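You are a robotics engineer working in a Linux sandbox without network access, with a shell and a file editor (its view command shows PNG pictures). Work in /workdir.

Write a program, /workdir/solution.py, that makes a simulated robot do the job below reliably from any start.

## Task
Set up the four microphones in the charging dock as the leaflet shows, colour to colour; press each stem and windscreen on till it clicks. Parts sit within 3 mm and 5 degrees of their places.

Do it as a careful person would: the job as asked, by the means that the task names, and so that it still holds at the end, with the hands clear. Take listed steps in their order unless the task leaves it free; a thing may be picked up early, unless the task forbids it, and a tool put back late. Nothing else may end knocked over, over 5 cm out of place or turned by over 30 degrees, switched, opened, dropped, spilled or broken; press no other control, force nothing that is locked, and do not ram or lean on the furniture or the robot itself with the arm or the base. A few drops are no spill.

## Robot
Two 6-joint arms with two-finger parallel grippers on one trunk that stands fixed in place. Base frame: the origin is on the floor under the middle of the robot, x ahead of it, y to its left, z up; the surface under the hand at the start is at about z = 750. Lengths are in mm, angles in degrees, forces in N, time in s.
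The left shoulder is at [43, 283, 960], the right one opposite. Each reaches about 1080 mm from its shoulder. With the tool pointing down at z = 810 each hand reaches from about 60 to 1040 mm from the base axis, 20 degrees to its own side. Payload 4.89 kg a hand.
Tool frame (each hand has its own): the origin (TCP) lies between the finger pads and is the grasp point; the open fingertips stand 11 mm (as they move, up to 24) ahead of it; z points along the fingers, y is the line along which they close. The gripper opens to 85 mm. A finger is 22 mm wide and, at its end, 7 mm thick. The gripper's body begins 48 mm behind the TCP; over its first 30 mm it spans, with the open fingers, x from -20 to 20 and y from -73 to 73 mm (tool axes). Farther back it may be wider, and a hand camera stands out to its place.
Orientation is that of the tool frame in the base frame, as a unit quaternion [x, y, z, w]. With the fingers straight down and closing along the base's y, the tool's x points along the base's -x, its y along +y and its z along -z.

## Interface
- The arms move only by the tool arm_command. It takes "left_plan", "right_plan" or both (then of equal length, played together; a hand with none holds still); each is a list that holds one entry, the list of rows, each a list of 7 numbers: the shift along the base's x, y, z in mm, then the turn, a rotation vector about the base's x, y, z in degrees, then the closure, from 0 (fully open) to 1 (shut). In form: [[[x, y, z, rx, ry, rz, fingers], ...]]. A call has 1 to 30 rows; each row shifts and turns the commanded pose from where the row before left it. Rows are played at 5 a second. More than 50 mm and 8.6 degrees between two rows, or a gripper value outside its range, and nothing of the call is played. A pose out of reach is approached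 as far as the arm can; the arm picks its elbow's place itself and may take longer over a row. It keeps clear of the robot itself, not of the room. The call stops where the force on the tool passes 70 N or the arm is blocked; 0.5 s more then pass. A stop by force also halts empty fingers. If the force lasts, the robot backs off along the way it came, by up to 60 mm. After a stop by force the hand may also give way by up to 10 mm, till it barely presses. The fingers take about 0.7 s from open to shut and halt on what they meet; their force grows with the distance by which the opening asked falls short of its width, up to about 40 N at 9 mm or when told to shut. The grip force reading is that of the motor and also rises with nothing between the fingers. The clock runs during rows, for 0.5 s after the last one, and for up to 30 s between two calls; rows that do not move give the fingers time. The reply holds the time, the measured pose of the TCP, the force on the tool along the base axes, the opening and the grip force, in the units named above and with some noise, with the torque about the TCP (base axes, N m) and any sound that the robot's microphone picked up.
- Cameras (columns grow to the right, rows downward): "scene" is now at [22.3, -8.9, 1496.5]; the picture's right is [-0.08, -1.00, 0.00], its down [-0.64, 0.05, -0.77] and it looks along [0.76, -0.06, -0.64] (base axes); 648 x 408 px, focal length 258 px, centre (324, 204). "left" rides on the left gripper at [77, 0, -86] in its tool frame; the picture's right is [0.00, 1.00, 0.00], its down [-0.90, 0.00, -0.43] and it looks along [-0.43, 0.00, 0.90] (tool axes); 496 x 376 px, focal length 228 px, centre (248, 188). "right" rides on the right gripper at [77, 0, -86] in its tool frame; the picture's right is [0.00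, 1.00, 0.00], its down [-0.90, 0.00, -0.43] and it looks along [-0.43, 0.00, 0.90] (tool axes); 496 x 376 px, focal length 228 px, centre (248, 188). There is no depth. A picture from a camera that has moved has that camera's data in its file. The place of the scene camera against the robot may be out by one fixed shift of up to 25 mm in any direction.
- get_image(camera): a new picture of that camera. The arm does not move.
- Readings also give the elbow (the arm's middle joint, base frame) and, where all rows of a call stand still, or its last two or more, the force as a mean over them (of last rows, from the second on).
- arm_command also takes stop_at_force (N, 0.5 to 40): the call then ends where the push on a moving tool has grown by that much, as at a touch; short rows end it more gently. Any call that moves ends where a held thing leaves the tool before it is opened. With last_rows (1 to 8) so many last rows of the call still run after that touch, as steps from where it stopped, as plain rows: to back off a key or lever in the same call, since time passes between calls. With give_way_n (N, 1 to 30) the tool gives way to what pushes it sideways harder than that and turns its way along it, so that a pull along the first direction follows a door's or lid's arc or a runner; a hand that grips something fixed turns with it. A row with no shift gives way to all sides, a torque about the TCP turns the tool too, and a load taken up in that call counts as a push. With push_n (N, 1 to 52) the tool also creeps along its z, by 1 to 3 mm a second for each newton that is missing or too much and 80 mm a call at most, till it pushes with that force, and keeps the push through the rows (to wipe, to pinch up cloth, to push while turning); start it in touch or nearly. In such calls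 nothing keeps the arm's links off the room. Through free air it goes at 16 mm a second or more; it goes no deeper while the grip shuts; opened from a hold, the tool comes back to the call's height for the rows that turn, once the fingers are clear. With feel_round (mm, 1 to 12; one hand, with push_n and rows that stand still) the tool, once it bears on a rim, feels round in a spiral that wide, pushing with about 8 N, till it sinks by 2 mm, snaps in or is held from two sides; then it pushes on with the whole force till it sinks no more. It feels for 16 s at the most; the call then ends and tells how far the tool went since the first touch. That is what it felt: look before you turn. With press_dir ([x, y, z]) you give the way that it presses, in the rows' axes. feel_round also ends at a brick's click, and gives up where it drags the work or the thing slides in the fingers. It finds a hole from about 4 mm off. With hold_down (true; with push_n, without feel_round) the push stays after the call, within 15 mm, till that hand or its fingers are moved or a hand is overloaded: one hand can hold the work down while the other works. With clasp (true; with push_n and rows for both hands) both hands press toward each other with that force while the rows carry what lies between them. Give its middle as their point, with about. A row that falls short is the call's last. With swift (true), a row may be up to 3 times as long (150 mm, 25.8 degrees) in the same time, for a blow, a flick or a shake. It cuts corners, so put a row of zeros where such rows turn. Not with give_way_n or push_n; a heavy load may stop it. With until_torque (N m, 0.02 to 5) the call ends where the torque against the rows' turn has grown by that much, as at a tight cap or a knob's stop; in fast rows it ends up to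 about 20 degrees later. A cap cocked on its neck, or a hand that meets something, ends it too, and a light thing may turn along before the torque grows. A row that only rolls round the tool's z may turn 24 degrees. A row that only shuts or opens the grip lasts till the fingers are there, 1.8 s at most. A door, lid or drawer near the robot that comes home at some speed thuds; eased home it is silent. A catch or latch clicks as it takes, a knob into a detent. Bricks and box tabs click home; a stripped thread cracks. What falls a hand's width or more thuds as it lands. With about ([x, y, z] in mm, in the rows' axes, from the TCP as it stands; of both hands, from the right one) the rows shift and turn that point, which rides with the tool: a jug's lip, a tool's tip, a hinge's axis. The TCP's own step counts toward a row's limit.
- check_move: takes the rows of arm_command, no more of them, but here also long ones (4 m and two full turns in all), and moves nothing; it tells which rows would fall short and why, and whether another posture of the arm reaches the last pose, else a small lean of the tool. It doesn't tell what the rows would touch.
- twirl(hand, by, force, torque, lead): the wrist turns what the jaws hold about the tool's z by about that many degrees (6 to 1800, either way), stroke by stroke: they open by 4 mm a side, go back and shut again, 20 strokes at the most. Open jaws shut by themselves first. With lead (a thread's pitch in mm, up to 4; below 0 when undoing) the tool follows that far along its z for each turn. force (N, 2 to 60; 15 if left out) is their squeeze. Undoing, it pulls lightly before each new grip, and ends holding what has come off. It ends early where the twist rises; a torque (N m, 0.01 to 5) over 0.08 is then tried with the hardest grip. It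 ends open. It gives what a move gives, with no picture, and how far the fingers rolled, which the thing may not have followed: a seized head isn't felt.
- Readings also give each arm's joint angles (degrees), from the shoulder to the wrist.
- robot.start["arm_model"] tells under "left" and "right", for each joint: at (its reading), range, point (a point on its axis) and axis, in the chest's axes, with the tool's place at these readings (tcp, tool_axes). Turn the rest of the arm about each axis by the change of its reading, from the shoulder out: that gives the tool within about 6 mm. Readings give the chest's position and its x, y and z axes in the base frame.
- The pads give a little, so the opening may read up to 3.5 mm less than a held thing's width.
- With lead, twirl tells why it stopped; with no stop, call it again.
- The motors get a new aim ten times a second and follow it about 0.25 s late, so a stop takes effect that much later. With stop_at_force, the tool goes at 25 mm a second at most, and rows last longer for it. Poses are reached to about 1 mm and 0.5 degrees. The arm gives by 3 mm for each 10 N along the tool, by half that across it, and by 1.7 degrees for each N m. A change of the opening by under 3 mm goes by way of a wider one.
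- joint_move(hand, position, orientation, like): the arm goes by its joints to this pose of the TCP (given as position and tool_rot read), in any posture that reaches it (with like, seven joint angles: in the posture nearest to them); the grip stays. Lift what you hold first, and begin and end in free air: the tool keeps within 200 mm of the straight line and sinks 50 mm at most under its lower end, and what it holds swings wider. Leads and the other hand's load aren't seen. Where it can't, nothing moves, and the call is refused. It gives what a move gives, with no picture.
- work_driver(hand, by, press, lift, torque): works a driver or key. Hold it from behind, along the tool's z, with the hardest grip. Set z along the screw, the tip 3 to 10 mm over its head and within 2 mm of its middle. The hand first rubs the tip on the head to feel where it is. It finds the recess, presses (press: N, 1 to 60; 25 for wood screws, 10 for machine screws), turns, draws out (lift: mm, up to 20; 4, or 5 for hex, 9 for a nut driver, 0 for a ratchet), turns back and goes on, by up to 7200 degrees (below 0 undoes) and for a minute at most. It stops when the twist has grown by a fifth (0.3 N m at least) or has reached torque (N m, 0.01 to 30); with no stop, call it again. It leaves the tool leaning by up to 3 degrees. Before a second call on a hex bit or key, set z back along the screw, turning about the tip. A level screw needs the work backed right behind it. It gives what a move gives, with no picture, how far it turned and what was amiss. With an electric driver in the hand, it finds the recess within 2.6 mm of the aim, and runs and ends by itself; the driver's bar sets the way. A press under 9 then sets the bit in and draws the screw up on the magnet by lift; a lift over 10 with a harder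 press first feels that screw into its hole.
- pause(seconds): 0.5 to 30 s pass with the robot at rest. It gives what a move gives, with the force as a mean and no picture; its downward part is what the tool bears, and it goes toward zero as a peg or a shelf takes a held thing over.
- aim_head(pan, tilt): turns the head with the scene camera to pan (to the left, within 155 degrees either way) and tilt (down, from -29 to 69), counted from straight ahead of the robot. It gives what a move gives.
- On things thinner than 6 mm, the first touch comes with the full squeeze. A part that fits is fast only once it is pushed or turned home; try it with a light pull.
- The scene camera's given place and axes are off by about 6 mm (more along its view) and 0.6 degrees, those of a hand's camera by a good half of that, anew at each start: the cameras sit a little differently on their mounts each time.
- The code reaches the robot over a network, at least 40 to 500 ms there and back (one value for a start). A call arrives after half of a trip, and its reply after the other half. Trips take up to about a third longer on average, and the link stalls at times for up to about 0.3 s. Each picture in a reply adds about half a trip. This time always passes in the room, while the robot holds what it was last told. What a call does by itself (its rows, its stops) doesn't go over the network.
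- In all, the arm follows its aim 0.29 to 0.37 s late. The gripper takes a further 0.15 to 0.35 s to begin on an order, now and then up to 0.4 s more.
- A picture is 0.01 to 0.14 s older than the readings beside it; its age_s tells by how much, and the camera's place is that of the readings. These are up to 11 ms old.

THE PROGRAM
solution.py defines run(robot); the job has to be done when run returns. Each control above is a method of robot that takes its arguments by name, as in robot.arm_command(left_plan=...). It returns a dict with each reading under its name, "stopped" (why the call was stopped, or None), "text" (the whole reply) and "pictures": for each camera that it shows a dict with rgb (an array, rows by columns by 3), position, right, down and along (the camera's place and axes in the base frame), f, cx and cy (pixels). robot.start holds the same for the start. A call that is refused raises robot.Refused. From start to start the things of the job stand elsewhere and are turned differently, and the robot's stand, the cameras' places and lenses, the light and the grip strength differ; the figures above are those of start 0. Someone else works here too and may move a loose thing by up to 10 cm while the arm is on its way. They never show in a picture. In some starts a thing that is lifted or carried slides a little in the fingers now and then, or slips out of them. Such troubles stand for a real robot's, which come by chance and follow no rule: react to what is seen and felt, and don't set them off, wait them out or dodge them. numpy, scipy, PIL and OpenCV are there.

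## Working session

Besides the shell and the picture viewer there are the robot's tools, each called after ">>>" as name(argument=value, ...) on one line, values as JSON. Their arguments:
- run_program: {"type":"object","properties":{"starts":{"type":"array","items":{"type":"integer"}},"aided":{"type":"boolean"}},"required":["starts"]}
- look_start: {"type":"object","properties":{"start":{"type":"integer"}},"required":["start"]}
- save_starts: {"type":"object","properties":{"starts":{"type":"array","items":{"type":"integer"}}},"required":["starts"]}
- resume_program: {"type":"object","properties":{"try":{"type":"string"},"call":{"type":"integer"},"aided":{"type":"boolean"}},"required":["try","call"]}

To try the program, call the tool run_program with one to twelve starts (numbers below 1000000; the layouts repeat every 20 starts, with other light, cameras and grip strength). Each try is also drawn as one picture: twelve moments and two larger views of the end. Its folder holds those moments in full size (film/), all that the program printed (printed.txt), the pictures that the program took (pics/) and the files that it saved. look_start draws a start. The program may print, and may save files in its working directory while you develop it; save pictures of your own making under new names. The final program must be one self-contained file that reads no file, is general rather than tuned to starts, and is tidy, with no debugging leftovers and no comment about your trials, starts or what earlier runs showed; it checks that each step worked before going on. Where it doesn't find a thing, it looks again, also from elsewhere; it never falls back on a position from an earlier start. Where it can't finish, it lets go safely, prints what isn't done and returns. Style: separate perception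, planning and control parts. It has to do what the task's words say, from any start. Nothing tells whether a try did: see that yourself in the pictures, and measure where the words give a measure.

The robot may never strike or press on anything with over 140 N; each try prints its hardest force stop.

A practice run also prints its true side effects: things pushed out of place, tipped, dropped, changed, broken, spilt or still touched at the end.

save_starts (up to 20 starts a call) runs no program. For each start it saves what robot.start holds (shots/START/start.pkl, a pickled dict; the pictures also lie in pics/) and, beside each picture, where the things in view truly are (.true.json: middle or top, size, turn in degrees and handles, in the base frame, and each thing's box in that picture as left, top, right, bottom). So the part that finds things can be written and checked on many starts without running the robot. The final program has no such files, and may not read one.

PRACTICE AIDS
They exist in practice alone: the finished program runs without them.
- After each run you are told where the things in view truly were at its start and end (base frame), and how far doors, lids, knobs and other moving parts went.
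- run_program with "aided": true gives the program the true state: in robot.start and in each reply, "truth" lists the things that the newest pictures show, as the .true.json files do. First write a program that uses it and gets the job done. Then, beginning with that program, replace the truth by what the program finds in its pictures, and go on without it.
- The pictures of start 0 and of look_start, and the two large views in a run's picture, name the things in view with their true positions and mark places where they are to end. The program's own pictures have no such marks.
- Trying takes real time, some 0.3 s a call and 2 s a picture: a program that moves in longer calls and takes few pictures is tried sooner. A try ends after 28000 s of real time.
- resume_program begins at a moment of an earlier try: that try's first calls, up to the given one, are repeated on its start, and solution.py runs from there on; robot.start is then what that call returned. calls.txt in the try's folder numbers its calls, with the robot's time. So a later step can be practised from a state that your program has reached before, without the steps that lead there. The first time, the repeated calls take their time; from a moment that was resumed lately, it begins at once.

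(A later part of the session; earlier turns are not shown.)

```bash
cd /workdir; ls -la . src dev dev/src_v1 runs; cat build.sh; cat src/0_head.py
```

```text
.:
total 96
drwxr-xr-x  9 agent agent  4096 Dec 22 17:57 .
drwxr-xr-x 22 root  root   4096 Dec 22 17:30 ..
drwxr-xr-x  2 agent agent  4096 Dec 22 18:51 __pycache__
-rwxr-xr-x  1 agent agent   198 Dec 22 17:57 build.sh
drwxr-xr-x  3 agent agent  4096 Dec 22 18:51 dev
drwxr-xr-x  2 agent agent  4096 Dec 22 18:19 pics
drwxr-xr-x 11 agent agent  4096 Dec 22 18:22 runs
drwxr-xr-x 42 agent agent  4096 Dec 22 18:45 shots
-rw-r--r--  1 agent agent 57296 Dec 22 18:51 solution.py
drwxr-xr-x  2 agent agent  4096 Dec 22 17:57 src
drwxr-xr-x  3 agent agent  4096 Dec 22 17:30 start0

dev:
total 136
drwxr-xr-x 3 agent agent  4096 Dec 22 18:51 .
drwxr-xr-x 9 agent agent  4096 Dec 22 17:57 ..
-rw-r--r-- 1 agent agent  1760 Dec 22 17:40 base.py
-rw-r--r-- 1 agent agent  4768 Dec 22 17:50 core0.py
-rw-r--r-- 1 agent agent  3341 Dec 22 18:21 debug.py
-rw-r--r-- 1 agent agent 53955 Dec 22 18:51 lib.py
-rw-r--r-- 1 agent agent  2123 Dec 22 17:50 m_base.py
-rw-r--r-- 1 agent agent  1333 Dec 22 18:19 m_bat.py
-rw-r--r-- 1 agent agent  1914 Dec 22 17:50 m_dock.py
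-rw-r--r-- 1 agent agent  1399 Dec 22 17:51 m_small.py
-rw-r--r-- 1 agent agent  2308 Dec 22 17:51 m_small2.py
-rw-r--r-- 1 agent agent   631 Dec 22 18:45 odd.py
-rw-r--r-- 1 agent agent  2580 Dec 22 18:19 ov.py
-rw-r--r-- 1 agent agent   670 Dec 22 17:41 sheet.py
drwxr-xr-x 2 agent agent  4096 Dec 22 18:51 src_v1
-rw-r--r-- 1 agent agent   631 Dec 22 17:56 t_kin.py
-rw-r--r-- 1 agent agent  2179 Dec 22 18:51 t_plan.py
-rw-r--r-- 1 agent agent   605 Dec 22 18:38 track.py
-rw-r--r-- 1 agent agent  1606 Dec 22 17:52 tri.py
-rw-r--r-- 1 agent agent  1227 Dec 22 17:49 util.py

dev/src_v1:
total 64
drwxr-xr-x 2 agent agent  4096 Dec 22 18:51 .
drwxr-xr-x 3 agent agent  4096 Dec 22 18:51 ..
-rw-r--r-- 1 agent agent  3076 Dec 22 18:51 0_head.py
-rw-r--r-- 1 agent agent 16992 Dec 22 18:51 1_perception.py
-rw-r--r-- 1 agent agent 13611 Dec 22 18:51 2_planning.py
-rw-r--r-- 1 agent agent  3254 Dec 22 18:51 3_control.py
-rw-r--r-- 1 agent agent  8194 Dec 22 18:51 4_job.py

runs:
total 44
drwxr-xr-x 11 agent agent 4096 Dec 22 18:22 .
drwxr-xr-x  9 agent agent 4096 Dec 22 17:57 ..
drwxr-xr-x  3 agent agent 4096 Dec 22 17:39 002_start1
drwxr-xr-x  4 agent agent 4096 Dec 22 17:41 003_start0
drwxr-xr-x  4 agent agent 4096 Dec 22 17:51 004_start0
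drwxr-xr-x  4 agent agent 4096 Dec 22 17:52 004_start5
drwxr-xr-x  4 agent agent 4096 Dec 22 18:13 005_start0
drwxr-xr-x  4 agent agent 4096 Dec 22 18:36 006_start2
drwxr-xr-x  4 agent agent 4096 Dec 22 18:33 006_start4
drwxr-xr-x  4 agent agent 4096 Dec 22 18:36 006_start6
drwxr-xr-x  4 agent agent 4096 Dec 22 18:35 006_start7

src:
total 72
drwxr-xr-x 2 agent agent  4096 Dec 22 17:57 .
drwxr-xr-x 9 agent agent  4096 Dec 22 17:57 ..
-rw-r--r-- 1 agent agent  3404 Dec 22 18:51 0_head.py
-rw-r--r-- 1 agent agent 16992 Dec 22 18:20 1_perception.py
-rw-r--r-- 1 agent agent 22111 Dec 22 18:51 2_planning.py
-rw-r--r-- 1 agent agent  3254 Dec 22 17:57 3_control.py
-rw-r--r-- 1 agent agent  8194 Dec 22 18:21 4_job.py
#!/bin/bash
cd /workdir; cat src/[0-9]_*.py > dev/lib.py
if [ "$1" = final ]; then cp dev/lib.py solution.py; else cat dev/lib.py dev/debug.py $1 > solution.py; fi
python3 -m py_compile solution.py
"""Set up four table microphones in their charging dock.

The leaflet's order is kept: bases, battery packs, stems, windscreens.
Lengths are in mm, angles in degrees, forces in N.  A pose is a 4 x 4 matrix
in the robot's base frame unless it is said to be in another one.
"""
import itertools
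from dataclasses import dataclass, field

import cv2
import numpy as np
from scipy.ndimage import gaussian_filter1d, map_coordinates
from scipy.spatial import ConvexHull
from scipy.spatial.transform import Rotation

HANDS = ("left", "right")
COLOURS = ("red", "blue", "green", "yellow")
KINDS = ("base", "battery", "stem", "windscreen")
UP = np.array([0.0, 0.0, 1.0])

# Sizes of the kit.
TABLE_Z = 750.0         # a first guess, measured anew on the dock
DOCK_HEIGHT = 22.0
BAY_PITCH = 73.0
BAY_DEPTH = 10.0
LABEL_X = -56.5         # the colour labels lie in front of the bays
BASE_HEIGHT = 34.0
SOCKET_X = -3.2
SLOT_X = 30.0
SLOT_DEPTH = 26.0
PLUG_LENGTH = 14.0
COLLAR_TOP = 151.0
STEM_LENGTH = 177.0
TRAY_HEIGHT = 20.0
TRAY_PITCH = 78.0


# ============================================================== geometry

def pose_of(position=(0, 0, 0), yaw=0.0, pitch=0.0, roll=0.0):
    pose = np.eye(4)
    pose[:3, :3] = Rotation.from_euler("ZYX", [yaw, pitch, roll], degrees=True).as_matrix()
    pose[:3, 3] = position
    return pose


def twist_of(shift, turn):
    """The pose that a shift and a rotation vector (radians) lead to."""
    pose = pose_of(shift)
    pose[:3, :3] = Rotation.from_rotvec(turn).as_matrix()
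    return pose


def shifted(pose, shift):
    return pose_of(shift) @ pose


def raised(pose, height):
    return shifted(pose, height * UP)


def inverse(pose):
    return np.linalg.inv(pose)


def apply(pose, points):
    return np.asarray(points, float) @ pose[:3, :3].T + pose[:3, 3]


def apply_all(poses, points):
    """The same points under each of many poses."""
    return np.einsum("nij,pj->npi", poses[:, :3, :3], points) + poses[:, None, :3, 3]


def poses_of(positions, rotations):
    poses = np.tile(np.eye(4), (len(rotations), 1, 1))
    poses[:, :3, :3], poses[:, :3, 3] = rotations, positions
    return poses


def unit(vectors):
    return vectors / (np.linalg.norm(vectors, axis=-1, keepdims=True) + 1e-12)


def yaw_of(pose):
    return np.degrees(np.arctan2(pose[1, 0], pose[0, 0]))


def tilt_of(pose):
    return np.degrees(np.arccos(np.clip(pose[2, 2], -1, 1)))


def distance(a, b):
    return np.linalg.norm(a[:3, 3] - b[:3, 3])


def angle_between(a, b):
    return np.degrees(Rotation.from_matrix(a[:3, :3].T @ b[:3, :3]).magnitude())


FINGERS_DOWN = np.diag([-1.0, 1.0, -1.0, 1.0])


def tool_pose(position, yaw=0.0, lean=0.0):
    """Fingers down; with a lean they point partly the way the camera looks."""
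    return pose_of(position, yaw, -lean) @ FINGERS_DOWN


def fingertip(opening):
    """How far the fingertips stand ahead of the TCP at this opening."""
    return 24.0 - 13.0 * (np.clip(opening - 10.0, 0, None) / 75.0) ** 2.2


def box(xs, ys, zs):
    return np.array(list(itertools.product(xs, ys, zs)), float)


def disc(x, y, z, radius, corners=24):
    angle = np.arange(corners) * 2 * np.pi / corners
    return np.column_stack([x + radius * np.cos(angle), y + radius * np.sin(angle),
                            np.full(corners, float(z))])


def lathe(*profile):
    return np.vstack([disc(0, 0, z, radius) for radius, z in profile])
```

```bash
cd /workdir; cat src/1_perception.py
```

```text
# ============================================================ perception
#
# A thing is a set of convex pieces.  Its pose is found by moving it until the
# pieces' outlines lie on edges of the right kind in one or more pictures.

HUES = {"red": (0.82, -0.39, -0.42), "blue": (-0.62, -0.14, 0.76),
        "green": (-0.50, 0.81, -0.31), "yellow": (0.58, 0.21, -0.79)}


class Piece:
    """A convex solid, or a print on a face.

    cue: what sets it off from its surroundings: a colour, "dark", "light",
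    "any", or None where it only hides things.  facing: the normal of a print.
    heights: the range of z in which its outline is to be trusted.
    """

    def __init__(self, corners, cue, facing=None, heights=(-np.inf, np.inf)):
        self.corners, self.cue, self.heights = corners, cue, heights
        self.facing = None if facing is None else np.array(facing, float)
        self.planes = None
        if facing is None:
            self.planes = np.unique(ConvexHull(corners).equations.round(4), axis=0)
        self.middle = (corners.min(0) + corners.max(0)) / 2
        self.radius = np.linalg.norm(corners - self.middle, axis=1).max()


def dock_pieces(colours):
    """Origin: on the top, amid the bays; x points from the labels to the bays."""
    pieces = []
    for index, colour in enumerate(colours):
        y = bay_offset(index)
        pieces.append(Piece(box((LABEL_X - 7.5, LABEL_X + 7.5), (y - 25, y + 25), [0.6]), colour, UP))
        pieces.append(Piece(box((-45.2, 45.2), (y - 26.1, y + 26.1), [-0.3]), "dark", UP))
    return pieces


def bay_offset(index):
    return (1.5 - index) * BAY_PITCH


def base_pieces(colour):
    """Origin: under the middle; x points from the button to the battery slot."""
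    top = BASE_HEIGHT
    button = np.vstack([disc(x, y, top + 0.6, 4.1, 16) for x in (-34.85, -21.15) for y in (-13.85, 13.85)])
    return [Piece(box((-43.6, 43.6), (-24.65, 24.65), (top - 3, top)), colour),
            Piece(box((-43.6, 43.6), (-24.65, 24.65), (0, top - 3)), None),
            Piece(button, "dark", UP),
            Piece(disc(-28, 0, top + 0.6, 3.7), "light", UP),
            Piece(disc(SOCKET_X, 0, top - 0.4, 5.8), "dark", UP),
            Piece(box((SLOT_X - 7.7, SLOT_X + 7.7), (-18.7, 18.7), [top - 0.4]), "dark", UP)]


def battery_pieces(_colour):
    """Origin: under the middle; the label looks toward -x."""
    pieces = [Piece(box((-6.2, 6.2), (-17.55, 17.55), (0, 40)), "any")]
    for side in (-1, 1):
        pieces.append(Piece(box([6.25 * side], (-17.55, 17.55), (30, 40)), "dark", (side, 0, 0)))
    return pieces


def stem_pieces(colour):
    """Origin: the tip of the plug."""
    return [Piece(lathe((7.7, PLUG_LENGTH), (7.7, 42.9), (5.4, 47.7)), colour),
            Piece(lathe((5.6, 139.7), (7.4, 143.5), (7.4, COLLAR_TOP + 0.4)), colour),
            Piece(lathe((3.7, 47), (3.7, 140)), "any", heights=(52, 135)),
            Piece(lathe((5.6, COLLAR_TOP), (5.6, 173.1), (3.8, STEM_LENGTH)), "any",
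                  heights=(COLLAR_TOP + 3, np.inf))]


def windscreen_pieces(colour):
    """Origin: the middle of the opening underneath."""
    return [Piece(lathe((10, 0), (13, 3), (13.8, 7), (13.95, 26), (13.2, 32), (10.6, 37), (6, 40.4)),
                  colour)]


PIECES = {"base": base_pieces, "battery": battery_pieces,
          "stem": stem_pieces, "windscreen": windscreen_pieces}


def gripper_pieces(opening):
    """What the hand hides from its own camera, in the tool frame."""
    half, tip = opening / 2, fingertip(opening)
    pieces = [Piece(box((-22, 22), (-45, 45), (-80, -46)), None)]
    for side in (-1, 1):
        finger = np.vstack([box((-12, 12), side * np.array([half - 1, half + 8.5]), [tip + 1.5]),
                            box((-12, 12), side * np.array([half - 1, half + 16]), [tip - 22, tip - 40])])
        linkage = np.vstack([box((-16, 16), side * np.array([half, half + 26]), [tip - 38]),
                             box((-21, 21), side * np.array([4, 76]), [-52, -80])])
        pieces += [Piece(finger, None), Piece(linkage, None)]
    return pieces


@dataclass(eq=False)
class Thing:
    kind: str
    colour: str
    pose: np.ndarray
    pieces: list = None
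    done: bool = False

    def __post_init__(self):
        if self.pieces is None:
            self.pieces = PIECES[self.kind](self.colour)

    def __str__(self):
        return f"{self.colour} {self.kind}" if self.colour else self.kind

    def at(self, pose):
        return Thing(self.kind, self.colour, pose, self.pieces)


def stated_pose(picture):
    axes = np.column_stack([picture["right"], picture["down"], picture["along"]])
    pose = pose_of(picture["position"])
    pose[:3, :3] = Rotation.from_matrix(axes).as_matrix()
    return pose


class Camera:
    """A hand camera's mount in the tool frame: as stated, and as calibrated."""

    def __init__(self, picture, tool):
        self.stated = inverse(tool) @ stated_pose(picture)
        self.mount = self.stated.copy()


class View:
    """One picture of a hand camera, freed of its colour cast."""

    def __init__(self, picture, camera, opening):
        self.camera = camera
        self.tool = stated_pose(picture) @ inverse(camera.stated)
        self.gripper = Thing("gripper", None, self.tool, gripper_pieces(opening))
        self.focal = picture["f"]
        self.centre = np.array([picture["cx"], picture["cy"]]) - 0.5
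        rgb = np.asarray(picture["rgb"], np.float32)
        self.size = np.array(rgb.shape[1::-1])
        grey = rgb.mean(2)
        plain = (grey > 40) & (grey < 230) & (np.ptp(rgb, axis=2) < 0.35 * grey)
        if plain.sum() > 500:
            rgb = rgb / np.median(rgb[plain] / grey[plain, None], axis=0)
        self.rgb = rgb
        self.cues = {colour: rgb @ np.float32(hue) for colour, hue in HUES.items()}
        self.cues["light"] = rgb.mean(2)
        self.cues["dark"] = -self.cues["light"]

    @property
    def pose(self):
        return self.tool @ self.camera.mount

    def local(self, points):
        pose = self.pose
        return (points - pose[:3, 3]) @ pose[:3, :3]

    def project(self, points):
        local = self.local(points)
        return self.centre + self.focal * local[..., :2] / np.maximum(local[..., 2:], 1.0)

    def inside(self, pixels, border=4):
        return ((pixels >= border) & (pixels <= self.size - 1 - border)).all(-1)

    def on_level(self, pixels, z):
        """Where the rays through these pixels meet the level z."""
        pose = self.pose
        flat = (np.asarray(pixels, float) - self.centre) / self.focal
        rays = flat @ pose[:3, :2].T + pose[:3, 2]
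        return pose[:3, 3] + rays * (z - pose[2, 3]) / np.minimum(rays[..., 2:], -1e-3)

    def mask(self, colour):
        smooth = cv2.GaussianBlur(self.rgb, (0, 0), 0.7)
        grey = smooth.mean(2)
        chroma = np.linalg.norm(smooth - grey[..., None], axis=2)
        along = smooth @ np.float32(HUES[colour])
        return (along > 0.88 * chroma) & (chroma > 0.2 * grey + 3)

    def patches(self, colour, least=12):
        """The pixels of each connected patch of this colour."""
        count, labels, stats, _ = cv2.connectedComponentsWithStats(self.mask(colour).astype(np.uint8),
                                                                   connectivity=4)
        return [np.argwhere(labels == index)[:, ::-1].astype(float)
                for index in range(1, count) if stats[index, cv2.CC_STAT_AREA] >= least]


def outline(view, piece, pose, spacing=1.5):
    """Points on a piece's outline, in its own frame, and their normals in the picture."""
    nothing = np.zeros((0, 3)), np.zeros((0, 2))
    corners = apply(pose, piece.corners)
    if view.local(corners)[:, 2].min() < 15:
        return nothing
    if piece.facing is not None:
        if unit(view.pose[:3, 3] - corners.mean(0)) @ pose[:3, :3] @ piece.facing < 0.2:
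            return nothing
    pixels = view.project(corners)
    ring = cv2.convexHull(pixels.astype(np.float32), returnPoints=False)[:, 0]
    sides = pixels[np.roll(ring, -1)] - pixels[ring]
    lengths = np.linalg.norm(sides, axis=1)
    ends = np.cumsum(lengths)
    marks = np.arange(spacing / 2, ends[-1], max(spacing, ends[-1] / 400))
    side = np.searchsorted(ends, marks)
    rest = ((ends[side] - marks) / lengths[side])[:, None]
    points = piece.corners[ring][side] * rest + piece.corners[np.roll(ring, -1)][side] * (1 - rest)
    normals = (sides[side] / lengths[side, None])[:, ::-1] * (1, -1)
    trusted = (points[:, 2] >= piece.heights[0]) & (points[:, 2] <= piece.heights[1])
    return points[trusted], normals[trusted]


def hidden(eye, points, things, skip=None):
    """Which of the points lie behind a solid piece of one of the things."""
    result = np.zeros(len(points), bool)
    rays = points - eye
    lengths = np.linalg.norm(rays, axis=1)
    rays = rays / lengths[:, None]
    for thing in things:
        origin = (eye - thing.pose[:3, 3]) @ thing.pose[:3, :3]
        local = rays @ thing.pose[:3, :3]
        for piece in thing.pieces:
            if piece.planes is None or piece is skip:
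                continue
            gap = piece.middle - origin
            near = np.flatnonzero(gap @ gap - (local @ gap) ** 2 < piece.radius ** 2)
            if len(near) == 0:
                continue
            slope = local[near] @ piece.planes[:, :3].T
            slope[np.abs(slope) < 1e-9] = 1e-9
            crossing = -(piece.planes[:, :3] @ origin + piece.planes[:, 3]) / slope
            enter = np.where(slope < 0, crossing, 0).max(1).clip(0)
            leave = np.where(slope > 0, crossing, np.inf).min(1)
            result[near] |= np.minimum(leave, lengths[near] - 1.5) > enter + 0.5
    return result


def nearest_edges(view, pixels, normals, cue, reach):
    """How far along each normal the best edge lies, and whether there is one."""
    steps = np.arange(-reach - 2, reach + 2.01, 0.5)
    spots = pixels[:, None] + steps[None, :, None] * normals[:, None]
    layers = view.rgb.transpose(2, 0, 1) if cue == "any" else [view.cues[cue]]
    profiles = [map_coordinates(layer, [spots[..., 1], spots[..., 0]], order=1, mode="nearest")
                for layer in layers]
    drops = -2 * gaussian_filter1d(profiles, 1.2, axis=2, order=1)
    drop = np.sqrt((drops ** 2).mean(0)) if cue == "any" else drops[0]
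    peak = np.zeros_like(drop, bool)
    peak[:, 3:-3] = (drop[:, 3:-3] >= drop[:, 2:-4]) & (drop[:, 3:-3] >= drop[:, 4:-2])
    merit = np.sqrt(np.clip(drop, 0, None)) * peak * np.exp(-0.5 * (steps / reach) ** 2)
    best = merit.argmax(1).clip(1, len(steps) - 2)
    rows = np.arange(len(best))
    before, here, after = (drop[rows, best + k] for k in (-1, 0, 1))
    fine = 0.5 * (before - after) / np.minimum(before - 2 * here + after, -1e-6)
    return steps[best] + 0.5 * fine.clip(-1, 1), peak[rows, best] & (here > 2.5)


@dataclass
class Match:
    """The visible outline of a thing in one view, and the edges found near it."""
    view: View
    points: np.ndarray      # in the thing's frame
    normals: np.ndarray
    edges: np.ndarray       # pixels
    found: np.ndarray
    coloured: np.ndarray

    def misses(self, pose):
        return ((self.view.project(apply(pose, self.points)) - self.edges) * self.normals).sum(1)


def match(view, thing, others, reach):
    eye = view.pose[:3, 3]
    rows = [(np.zeros((0, 3)), np.zeros((0, 2)), np.zeros((0, 2)), np.zeros(0, bool), np.zeros(0, bool))]
    for piece in thing.pieces:
        if piece.cue is None:
            continue
        points, normals = outline(view, piece, thing.pose)
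        placed = apply(thing.pose, points)
        pixels = view.project(placed)
        seen = view.inside(pixels) & ~hidden(eye, placed, [thing], skip=piece)
        if seen.any():
            offsets, found = nearest_edges(view, pixels[seen], normals[seen], piece.cue, reach)
            rows.append((points[seen], normals[seen], pixels[seen] + offsets[:, None] * normals[seen],
                         found, np.full(seen.sum(), piece.cue in HUES)))
    columns = [np.concatenate(column) for column in zip(*rows)]
    clear = ~hidden(eye, apply(thing.pose, columns[0]), [view.gripper, *others])
    return Match(view, *(column[clear] for column in columns))


@dataclass
class Fit:
    pose: np.ndarray
    support: float          # the share of the visible outline that lies on an edge
    count: int              # how many points of the outline are visible

    def good(self, support=0.6):
        return self.support >= support and self.count >= 25


UPRIGHT = (30, 30, 0.3, 0.1, 0.1, 20)      # how far x, y, z and the turns about them may be off
WIDE, NARROW = (9, 6, 4, 2.5, 2, 2), (4, 2.5, 2, 2)
MOUNT_DOUBT = (4, 4, 6, 0.5, 0.5, 0.5)
EDGE_NOISE = 1.0


def stiffness(doubt):
    return 1 / np.concatenate([doubt[:3], np.radians(doubt[3:])]) ** 2


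def fit(thing, views, others=(), doubt=UPRIGHT, reaches=NARROW, frame=None, calibrate=False):
    """Move a thing onto the edges in the views.

    doubt: how far its pose may be off along and about the axes of frame (by
    default the base axes at the thing).  With calibrate, the mount of the
    views' camera is corrected along with it.
    """
    frame = pose_of(thing.pose[:3, 3]) if frame is None else frame
    others = [other for other in others if other.pieces is not thing.pieces]
    camera, pose = views[0].camera, thing.pose
    prior = stiffness(doubt)
    if calibrate:
        prior = np.concatenate([prior, stiffness(MOUNT_DOUBT)])
    moved = np.zeros(len(prior))
    for reach in reaches:
        matches = [match(view, thing.at(pose), others, reach) for view in views]
        for _ in range(3):
            hessian, gradient = np.diag(prior), prior * moved
            for pairs in matches:
                misses = pairs.misses(pose)
                weights = pairs.found / (1 + (misses / (0.25 * reach)) ** 2) / EDGE_NOISE ** 2
                slopes = miss_slopes(pairs, pose, frame)[:, :len(prior)]
                hessian = hessian + slopes.T @ (weights[:, None] * slopes)
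                gradient = gradient + slopes.T @ (weights * misses)
            step = -np.linalg.solve(hessian, gradient)
            moved += step
            step_pose = twist_of(step[:3], step[3:6])
            pose = frame @ step_pose @ inverse(frame) @ pose
            frame = shifted(frame, frame[:3, :3] @ step[:3])
            if calibrate:
                camera.mount = camera.mount @ twist_of(step[6:9], step[9:])
    hits = np.concatenate([pairs.found & (np.abs(pairs.misses(pose)) < 0.9) for pairs in matches])
    coloured = np.concatenate([pairs.coloured for pairs in matches])
    support = hits.mean() if len(hits) else 0.0
    if any(piece.cue in HUES for piece in thing.pieces):
        support = min(support + 0.15, hits[coloured].mean()) if coloured.sum() >= 12 else 0.0
    return Fit(pose, support, len(hits))


def miss_slopes(pairs, pose, frame):
    """How each miss changes as the thing moves in frame, and as the camera moves on its mount."""
    view = pairs.view
    points = apply(pose, pairs.points)
    local = view.local(points)
    depth = local[:, 2:]
    pull = view.focal / depth * np.column_stack(
        [pairs.normals, -(pairs.normals * local[:, :2] / depth).sum(1)])
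    in_frame = pull @ view.pose[:3, :3].T @ frame[:3, :3]
    lever = apply(inverse(frame), points)
    return np.hstack([in_frame, np.cross(lever, in_frame), -pull, -np.cross(local, pull)])


def footprint(view, patch, z):
    """Middle, long side, short side and long side's yaw of a patch that lies on the level z."""
    middle, (a, b), angle = cv2.minAreaRect(view.on_level(patch, z)[:, :2].astype(np.float32))
    return np.array(middle), max(a, b), min(a, b), angle if a > b else angle + 90


def find_dock(view):
    """The dock, known by four labels of different colours in an even row."""
    z = TABLE_Z + DOCK_HEIGHT
    labels = {}
    for colour in COLOURS:
        shapes = [footprint(view, patch, z) for patch in view.patches(colour)]
        labels[colour] = [middle for middle, long, short, _ in shapes if 38 < long < 60 and 7 < short < 23]
    best = None
    for middles in itertools.product(*labels.values()):
        middles = np.array(middles)
        order = np.argsort(-middles[:, 1])
        across = unit(middles[order[0]] - middles[order[-1]])
        expected = middles.mean(0) + np.outer(bay_offset(np.arange(4)), across)
        if np.abs(middles[order] - expected).max() > 10:
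            continue
        pose = pose_of([*middles.mean(0), z], np.degrees(np.arctan2(-across[0], across[1])))
        colours = [COLOURS[index] for index in order]
        dock = Thing("dock", None, pose @ pose_of((-LABEL_X, 0, 0)), dock_pieces(colours))
        result = fit(dock, [view], doubt=(30, 30, 15, 0.1, 0.1, 10), reaches=WIDE)
        if result.good(0.5) and (best is None or result.support > best[0]):
            best = result.support, dock.at(result.pose), colours
    return best and best[1:]
```

```bash
cd /workdir; cat src/2_planning.py
```

```text
# ============================================================== planning
#
# The arm and what it holds are covered with balls, the room with rounded
# boxes.  A pose will do if the arm reaches it and the balls stay clear.

UPPER_ARM, FOREARM, WRIST_LINK, WRIST_TO_TCP = 425.0, 392.0, 100.0, 242.0
WRIST_OFFSET, UPPER_ARM_OFFSET, FOREARM_OFFSET = 134.0, 138.0, 7.0
REACH_RESERVE = 10.0
ROLL_LIMIT = 168.0
ROW_SHIFT, ROW_TURN = 40.0, 7.5
WIDE_GAP = 40.0         # wider gaps are not told apart


class Arm:
    """The kinematics of one arm, elbow up."""

    def __init__(self, hand, start):
        self.side = 1.0 if hand == "left" else -1.0
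        self.foot = np.add(start["arm_model"][hand]["point"][0], start["chest position"])

    def solve(self, tools):
        """For each tool pose: the reach left over, and balls (middles, radii) on the links."""
        forward = tools[:, :3, 2]
        wrist = tools[:, :3, 3] - WRIST_TO_TCP * forward
        flat = wrist[:, :2] - self.foot[:2]
        span = np.maximum(np.linalg.norm(flat, axis=1), WRIST_OFFSET + 1)
        heading = np.arctan2(flat[:, 1], flat[:, 0]) + self.side * np.arcsin(WRIST_OFFSET / span)
        ahead = np.column_stack([np.cos(heading), np.sin(heading), np.zeros(len(tools))])
        leftward = np.cross(UP, ahead)
        inward = -self.side * leftward
        link = np.cross(forward, leftward)
        bent = (np.linalg.norm(link, axis=1) > 0.4) & (forward[:, 2] < -0.2)
        link = unit(link)
        knuckle = wrist - WRIST_LINK * link
        out, up = ((knuckle - self.foot) * ahead).sum(1), knuckle[:, 2] - self.foot[2]
        chord = np.hypot(out, up)
        cosine = (chord ** 2 + UPPER_ARM ** 2 - FOREARM ** 2) / (2 * chord * UPPER_ARM)
        rise = np.arctan2(up, out) + np.arccos(cosine.clip(-1, 1))
        elbow = self.foot + UPPER_ARM * (np.cos(rise)[:, None] * ahead + np.sin(rise)[:, None] * UP)
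        roll = np.degrees(np.arccos((-(tools[:, :3, 0] * link).sum(1)).clip(-1, 1)))
        spare = np.where(bent & (roll < ROLL_LIMIT) & (out > 250), UPPER_ARM + FOREARM - chord, -np.inf)
        forearm_end = knuckle + (FOREARM_OFFSET - WRIST_OFFSET) * inward
        links = [(self.foot + UPPER_ARM_OFFSET * inward, elbow + UPPER_ARM_OFFSET * inward, 50, 12),
                 (elbow + UPPER_ARM_OFFSET * inward, elbow, 62, 4),
                 (elbow + FOREARM_OFFSET * inward, forearm_end, 44, 12),
                 (forearm_end - 20 * inward, knuckle, 46, 5),
                 (knuckle - 20 * link, wrist, 46, 4),
                 (wrist - 20 * forward, wrist + 140 * forward, 42, 9)]
        middles = np.concatenate([np.linspace(a, b, count, axis=1) for a, b, _, count in links], axis=1)
        return spare, middles, np.concatenate([np.full(count, radius) for _, _, radius, count in links])

    def coordinates(self, tool):
        """Position, yaw, pitch and roll of a tool pose; the yaw is cut where the wrist's range ends."""
        angles = Rotation.from_matrix((tool @ FINGERS_DOWN)[:3, :3]).as_euler("ZYX", degrees=True)
        flat = tool[:2, 3] - self.foot[:2]
        heading = np.degrees(np.arctan2(flat[1], flat[0])) + 9 * self.side
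        angles[0] = (angles[0] - heading + 180) % 360 + heading - 180
        return np.concatenate([tool[:3, 3], angles])


def tools_at(coordinates):
    turns = Rotation.from_euler("ZYX", coordinates[:, 3:], degrees=True).as_matrix()
    return poses_of(coordinates[:, :3], turns) @ FINGERS_DOWN


def gripper_balls(opening):
    """Rows of x, y, z, radius in the tool frame."""
    half, tip = opening / 2, fingertip(opening)
    balls = [(82, 0, -97, 23), (52, 0, -100, 14), (0, 0, -70, 24)]
    for side in (-1, 1):
        balls += [(x, side * (half + y), tip - 1, 1) for x in (-10, 10) for y in (1, 6)]
        balls += [(x, side * (half + 3.5), tip - back, 3.5) for x in (-7.5, 0, 7.5) for back in (3.5, 10)]
        balls += [(x, side * (half + 5.5), tip - 19, 6) for x in (-5, 5)]
        balls += [(x, side * (half + 7.5), tip - 30, 8) for x in (-4, 4)]
        balls += [(0, side * (half + 13), tip - 46, 15), (0, side * (28 + 0.7 * half), -52, 18),
                  (0, side * 26, -70, 24), (0, side * (46 + 0.25 * half), -72, 19)]
    return np.array(balls, float)


def balls_along(points, radius):
    return np.column_stack([points, np.full(len(points), radius)])


PART_BALLS = {
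    "base": balls_along(box(np.linspace(-36, 36, 5), (-17, 0, 17), (8, 26)), 9),
    "battery": balls_along(box([0], (-12, 0, 12), (6, 20, 34)), 7.5),
    "stem": balls_along(box([0], [0], np.linspace(7, 170, 14)), 8),
    "windscreen": balls_along(box([0], [0], (13, 27)), 14.5)}

# Middle, half sizes and rounding of a box round each part.
PART_BOXES = {"base": ((0, 0, 17), (44, 25, 17), 0), "battery": ((0, 0, 20), (7, 18, 20), 0),
              "stem": ((0, 0, 88.5), (0, 0, 81), 7.5), "windscreen": ((0, 0, 20), (1, 1, 7), 13)}


def obstacle(pose, middle, half, rounding=0.0):
    return pose @ pose_of(middle), np.array(half, float), rounding


def obstacle_of(part):
    return obstacle(part.pose, *PART_BOXES[part.kind])


def box_gaps(boxes, middles, radii):
    """For each ball the gap to the nearest of the boxes, up to WIDE_GAP."""
    gaps = np.full(len(middles), WIDE_GAP)
    lowest = middles[:, 2] - radii - WIDE_GAP
    for pose, half, rounding in boxes:
        near = np.flatnonzero(lowest < pose[2, 3] + np.abs(pose[2, :3]) @ half + rounding)
        over = np.abs((middles[near] - pose[:3, 3]) @ pose[:3, :3]) - half
        outside = np.sqrt((over.clip(0) ** 2).sum(1)) + over.max(1, initial=-np.inf).clip(None, 0)
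        gaps[near] = np.minimum(gaps[near], outside - rounding - radii[near])
    return gaps


class Checker:
    """Tells how clear of the obstacles one arm is, with a given opening and load."""

    def __init__(self, arm, obstacles, opening, load=None):
        self.arm, self.obstacles = arm, obstacles
        self.balls = gripper_balls(opening)
        if load is not None:
            kind, in_hand = load
            carried = PART_BALLS[kind]
            self.balls = np.vstack([self.balls, balls_along(apply(in_hand, carried[:, :3]), carried[0, 3])])

    def gaps(self, tools):
        """The least gap at each tool pose; -inf where it is out of reach."""
        tools = np.asarray(tools)
        spare, links, radii = self.arm.solve(tools)
        reached = spare >= REACH_RESERVE
        result = np.full(len(tools), -np.inf)
        if reached.any():
            middles = np.concatenate([links[reached], apply_all(tools[reached], self.balls[:, :3])], axis=1)
            radii = np.tile(np.concatenate([radii, self.balls[:, 3]]), len(middles))
            gaps = box_gaps(self.obstacles, middles.reshape(-1, 3), radii)
            result[reached] = gaps.reshape(len(middles), -1).min(1)
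        return result


def travel(a, b):
    """The length of a move between two sets of coordinates, with turns counted in."""
    return max(np.linalg.norm(b[:3] - a[:3]), ROW_SHIFT / ROW_TURN * np.linalg.norm(b[3:] - a[3:]))


def detours(start, goal, start_axis, goal_axis):
    """Ways between two sets of coordinates, each as the list of its corners."""
    def moved(corner, shift):
        return corner + np.concatenate([shift, np.zeros(3)])

    ways = [[start, goal]]
    for level in max(start[2], goal[2]) + np.array([0, 30, 70, 120, 180]):
        rise, over, fall = (moved(corner, (level - corner[2]) * UP)
                            for corner in (start, (start + goal) / 2, goal))
        ways.append([start, rise, fall, goal])
        for shift in itertools.product((-260, -170, -100, -50, 0, 60), (-130, -60, 0, 60, 130), [0]):
            ways += [[start, rise, moved(over, shift), fall, goal], [start, moved(over, shift), goal]]
        for back in (50, 100, 180):
            leave, enter = moved(rise, (-back, 0, 0)), moved(fall, (-back, 0, 0))
            ways += [[start, rise, leave, enter, fall, goal], [start, leave, enter, goal],
                     [start, rise, enter, goal], [start, leave, fall, goal]]
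    for out, back in itertools.product((0, 60, 130), (0, 60, 130)):
        leave, enter = moved(start, -out * start_axis), moved(goal, -back * goal_axis)
        ways.append([start, leave, enter, goal])
        for shift in itertools.product((-220, -110, 0), [0], (50, 120)):
            ways.append([start, leave, moved((leave + enter) / 2, shift), enter, goal])
    return [[start] + [b for a, b in zip(way, way[1:]) if travel(a, b) > 0.01] for way in ways]


def route(checker, start, goal):
    """The tool poses, one for each row, of a short and roomy way; None if there is no clear one."""
    at_start, at_goal = checker.gaps([start, goal])
    if at_goal < 0:
        return None
    ends = [checker.arm.coordinates(pose) for pose in (start, goal)]
    if travel(*ends) < 1:
        return [goal]
    legs = {}

    def leg(a, b):
        key = (*a.round(1), *b.round(1))
        if key not in legs:
            points = np.linspace(a, b, int(travel(a, b) / 8) + 2)
            gaps = checker.gaps(tools_at(points))
            needed = np.full(len(points), 3.0)
            for end, gap in zip(ends, (at_start, at_goal)):
                needed = np.minimum(needed, gap - 1 + 0.05 * np.linalg.norm(points - end, axis=1))
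            if not np.isfinite(at_start):           # the start itself may lie at the end of the reach
                needed = np.where(np.linalg.norm(points - ends[0], axis=1) < 30, -np.inf, 3.0)
            toll = (18 / gaps.clip(3)) ** 3 - (18 / WIDE_GAP) ** 3
            cost = travel(a, b) * (1 + toll.mean()) + 25 if (gaps >= needed).all() else np.inf
            legs[key] = cost, points, gaps
        return legs[key]

    def length(corners):
        return sum(travel(a, b) + 25 for a, b in zip(corners, corners[1:]))

    best, least = None, np.inf
    for way in sorted(detours(*ends, start[:3, 2], goal[:3, 2]), key=length):
        cost = length(way)
        for a, b in zip(way, way[1:]):
            if cost < least:
                cost += leg(a, b)[0] - length([a, b])
        if cost < least:
            best, least = way, cost
    return best and schedule([leg(a, b)[1:] for a, b in zip(best, best[1:])])


def schedule(legs):
    """Rows along the legs (points, gaps): slow at corners and where there is little room."""
    points = np.vstack([legs[0][0][:1]] + [leg_points[1:] for leg_points, _ in legs])
    speeds = [8.0]
    for _, gaps in legs:
        speeds += [*np.clip(1.5 * gaps[1:-1], 6, ROW_SHIFT), 8.0]
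    tools = tools_at(points)
    turns = Rotation.from_matrix(tools[1:, :3, :3] @ tools[:-1, :3, :3].transpose(0, 2, 1)).magnitude()
    steps = np.maximum(np.linalg.norm(np.diff(points[:, :3], axis=0), axis=1),
                       ROW_SHIFT / ROW_TURN * np.degrees(turns))
    along = np.concatenate([[0], np.cumsum(steps)])
    speeds = np.sqrt((np.square(speeds) + 30 * np.abs(along[:, None] - along)).min(1))
    times = np.concatenate([[0], np.cumsum(2 * steps / (speeds[1:] + speeds[:-1]))])
    ticks = np.linspace(0, times[-1], int(times[-1]) + 2)[1:]
    return list(tools_at(np.column_stack([np.interp(ticks, times, column) for column in points.T])))


class Scene:
    """What is known of the table: the dock, the parts, and what stands round them."""

    def __init__(self):
        self.dock, self.colours = None, ()
        self.parts, self.trays = [], []
        self.surveyed = False

    @property
    def table(self):
        return TABLE_Z if self.dock is None else self.dock.pose[2, 3] - DOCK_HEIGHT

    @property
    def leaflet(self):
        """The middle of the leaflet's lower edge; z runs up its face."""
        return self.dock.pose @ pose_of((188, 0, -DOCK_HEIGHT), pitch=30)

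    def part(self, kind, colour):
        return next((part for part in self.parts if (part.kind, part.colour) == (kind, colour)), None)

    def done(self, kind, colour):
        part = self.part(kind, colour)
        return part is not None and part.done

    def carrier(self, kind, colour):
        """The thing that a part goes in or on."""
        return self.dock if kind == "base" else self.part("stem" if kind == "windscreen" else "base", colour)

    def seat(self, kind, colour):
        """The pose in which a part belongs, on what is already there."""
        offset = {"base": (0, bay_offset(self.colours.index(colour)), -BAY_DEPTH),
                  "battery": (SLOT_X, 0, BASE_HEIGHT - SLOT_DEPTH),
                  "stem": (SOCKET_X, 0, BASE_HEIGHT - PLUG_LENGTH), "windscreen": (0, 0, COLLAR_TOP)}[kind]
        return self.carrier(kind, colour).pose @ pose_of(offset)

    def on_table(self, points):
        """Whether a part may be at these points: near the dock and not a picture on the leaflet."""
        sheet = apply(inverse(self.leaflet), points)
        printed = (sheet[..., 0] > -7) & (np.abs(sheet[..., 1]) < 225)
        return ~printed & (np.linalg.norm(points[..., :2] - self.dock.pose[:2, 3], axis=-1) < 620)

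    def place_trays(self):
        """Work out the trays from the rows of parts that stand on them."""
        shapes = {"base": [((0, 0, 10), (150, 54, 10))],
                  "stem": [((0, 47, 10), (145, 62, 10)), ((0, 0, 28), (145, 15, 8)),
                           ((0, 87, 24), (145, 22, 4)), ((0, 41, 27), (122, 5, 7))]}
        self.trays = []
        for kind, boxes in shapes.items():
            feet = [part.pose[:2, 3] for part in self.parts if part.kind == kind and tilt_of(part.pose) < 12
                    and abs(part.pose[2, 3] - self.table - TRAY_HEIGHT) < 6]
            row = row_of(feet)
            if row is not None:
                tray = pose_of([*row[0], self.table], row[1])
                others = [part.pose[:3, 3] for part in self.parts if part.kind == "windscreen"]
                if others and np.median(apply(inverse(tray), others)[:, 1]) < 0:
                    tray = tray @ pose_of(yaw=180)
                self.trays += [obstacle(tray, *shape) for shape in boxes]

    def obstacles(self, without=()):
        ground = pose_of((0, 0, self.table))
        boxes = [obstacle(ground, (1300, 0, -50), (950, 1200, 50)),
                 obstacle(ground, (260, 0, 0), (50, 1000, 185), 15)]         # the backs of chairs
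        if not self.surveyed:
            boxes.append(obstacle(ground, (900, 0, 0), (330, 1000, 205)))
        if self.dock is not None:
            boxes += [obstacle(self.dock.pose, (-5.5, 0, -11), (62, 148, 11)),
                      obstacle(self.leaflet, (0, 0, 150), (0, 215, 152), 10)]
        return boxes + self.trays + [obstacle_of(part) for part in self.parts if part not in without]


def row_of(spots):
    """Middle and yaw of the row of four places on which most of the spots lie, or None."""
    places = np.arange(4) - 1.5
    best, most = None, 1.5
    for a, b in itertools.combinations(sorted(spots, key=tuple), 2):
        along = unit(b - a)
        for place in places:
            middle = a - place * TRAY_PITCH * along
            row = middle + np.outer(places * TRAY_PITCH, along)
            misses = np.linalg.norm(row[:, None] - np.array(spots), axis=2).min(1)
            merit = (1 - (misses / 8) ** 2).clip(0).sum()
            if merit > most:
                best, most = (middle, np.degrees(np.arctan2(along[1], along[0]))), merit
    return best


@dataclass(frozen=True)
class Hold:
    """One way to pinch a part."""
    height: float       # on the part's axis, where the pads bear
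    beyond: tuple       # how far the fingertips may reach past that, the best first
    width: float
    opening: float      # of the fingers on their way to the part and back
    yaws: tuple = (0,)
    cost: float = 0.0


@dataclass(frozen=True)
class Handling:
    """How one kind of part is held and put in."""
    holds: tuple
    spins: tuple        # turns about its axis that leave it the same
    depth: float        # how far it goes into its seat
    clicks: bool = False


ANY_SPIN = tuple(range(-180, 180, 15))
HANDLING = {
    "base": Handling((Hold(25, (9, 5), 50, 62, (0, 180)),), (0,), BAY_DEPTH),
    "battery": Handling((Hold(34, (5.5, 2, -2.5), 36, 45), Hold(34, (5.5, 2), 14, 25, (90,), 0.8),
                         Hold(27, (0, -2.5), 36, 45, cost=1.0)), (0, 180), SLOT_DEPTH),
    "stem": Handling((Hold(165, (10, 4, -3), 11.2, 30), Hold(112, (8, 2, -3), 7.4, 28, cost=1.0),
                      Hold(75, (8, 2, -3), 7.4, 28, cost=1.5)), ANY_SPIN, PLUG_LENGTH, True),
    "windscreen": Handling((Hold(19, (11, 7, 4), 28, 40),), ANY_SPIN, STEM_LENGTH - COLLAR_TOP, True)}
APPROACH = 42.0         # over the grip, while the part is looked at
LIFT = 52.0             # how far a part is raised before it is carried
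HOVER = 14.0            # over the rim of the seat, while the last picture is taken


@dataclass
class Grip:
    hold: Hold
    pose: np.ndarray    # of the tool, in the frame of the part
    short: float        # how far over its seat the part is let go, to slide home
    cost: float


def grips_on(kind):
    """All the grips on one kind of part, the most natural first."""
    grips = []
    for hold in HANDLING[kind].holds:
        tip = fingertip(hold.width)
        for (rank, beyond), yaw, lean in itertools.product(enumerate(hold.beyond), hold.yaws, range(-60, 76, 5)):
            pose = tool_pose((0, 0, hold.height), yaw, lean) @ pose_of((0, 0, beyond - tip))
            corner = apply(pose, [(-11, 0, tip), (11, 0, tip)])[:, 2].min()
            short = max(0.0, SLOT_DEPTH + 2 - corner) if kind == "battery" else 0.0
            cost = hold.cost + 0.7 * rank + 0.08 * abs(lean) + 0.02 * max(0, -lean) + 0.15 * short
            grips.append(Grip(hold, pose, short, cost))
    return sorted(grips, key=lambda grip: grip.cost)


GRIPS = {kind: grips_on(kind) for kind in KINDS}


@dataclass
class Transfer:
    """How one hand takes a part to a goal."""
    hand: str
    grip: Grip
    pick: np.ndarray    # the tool's pose in the frame of the part
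    spin: np.ndarray    # the part's pose in the frame of the goal
    merit: float


def ease(checker, tools, height):
    """How well the arm gets down to each tool pose from this height; -inf if not at all."""
    gaps = checker.gaps(tools)
    merits = np.full(len(tools), -np.inf)
    free = np.flatnonzero(gaps >= 0.5)
    if len(free):
        column = np.concatenate([raised(tools[free], z) for z in np.linspace(0, height, 6)[1:]])
        above = checker.gaps(column).reshape(-1, len(free))
        least = np.minimum(gaps[free], above.min(0))
        spare = checker.arm.solve(column)[0].reshape(-1, len(free)).min(0)
        turned = np.abs([checker.arm.coordinates(tool)[3] for tool in tools[free]])
        merit = (0.25 * least.clip(0, 4) + 0.05 * above[-1].clip(0, 20) + 0.04 * spare.clip(0, 25)
                 - 0.004 * turned)
        merits[free] = np.where(least >= 0.5, merit, -np.inf)
    return merits


BEST_EASE = 3.0


def plan_transfer(scene, arms, part, goal, depth, hands=HANDS):
    """The best way for one hand to pick a part up and bring it down at the goal, or None."""
    spins = np.array([pose_of(yaw=spin) for spin in HANDLING[part.kind].spins])
    others = scene.obstacles(without=[part])
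    best = None
    for grip in GRIPS[part.kind]:
        if best is not None and 2 * BEST_EASE - grip.cost <= best.merit:
            break
        for hand in hands:
            arm, opening = arms[hand], grip.hold.opening
            at_pick = part.pose @ spins @ grip.pose
            picks = ease(Checker(arm, others + [obstacle_of(part)], opening), at_pick, LIFT)
            if not np.isfinite(picks.max()):
                continue
            short = min(grip.short, depth)
            at_goal = raised(goal @ spins @ grip.pose, short)
            places = ease(Checker(arm, others + [obstacle_of(part.at(raised(goal, short)))], opening),
                          at_goal, max(APPROACH, depth + HOVER - short))
            merit = picks.max() + places.max() - grip.cost
            if not np.isfinite(merit) or (best is not None and merit <= best.merit + 0.02):
                continue
            pick, place = picks.argmax(), places.argmax()
            in_part = spins[pick] @ grip.pose
            loaded = Checker(arm, others, grip.hold.width, (part.kind, inverse(in_part)))
            if route(loaded, raised(at_pick[pick], LIFT), raised(at_goal[place], depth + HOVER - short)):
                best = Transfer(hand, grip, in_part, spins[place] @ inverse(spins[pick]), merit)
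    return best


def free_spots(scene, part):
    """Places on the table in front of the dock where a part can stand with room round it."""
    boxes = scene.obstacles(without=[part])[2:]
    spots = [shifted(scene.dock.pose, (x, 0, -DOCK_HEIGHT)) for x in (-200, -270)]
    spots = [shifted(spot, (0, y - spot[1, 3], 0)) for spot in spots for y in (0, 90, -90, 180, -180)]
    return [spot for spot in spots if box_gaps(boxes, spot[None, :3, 3], np.array([55.0]))[0] > 20]


def plan_relay(scene, arms, part, seat):
    """A place to stand a part on, and the way there, from which it can then go to its seat; or None."""
    if part.kind == "stem":
        return None
    for spot, yaw in itertools.product(free_spots(scene, part)[:3], (0, 90, -90)):
        goal = spot @ pose_of(yaw=yaw)
        first = plan_transfer(scene, arms, part, goal, 0)
        if first is None:
            return None
        pose, part.pose = part.pose, goal
        second = plan_transfer(scene, arms, part, seat, HANDLING[part.kind].depth)
        part.pose = pose
        if second is not None:
            return goal, first
    return None


def viewpoint(checker, camera, target, yaw, lean, ranges):
    """A tool pose that shows the target just above the fingers, or None."""
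    sight = unit(np.array([0.0, -0.15, 1.0]))
    tools = []
    for extra, reach in itertools.product((0, 10, 20, 30), ranges):
        tool = tool_pose((0, 0, 0), yaw, lean + extra)
        tools.append(shifted(tool, target - apply(tool @ camera.mount, reach * sight)))
    return next((tool for tool, gap in zip(tools, checker.gaps(tools)) if gap > 15), None)
```

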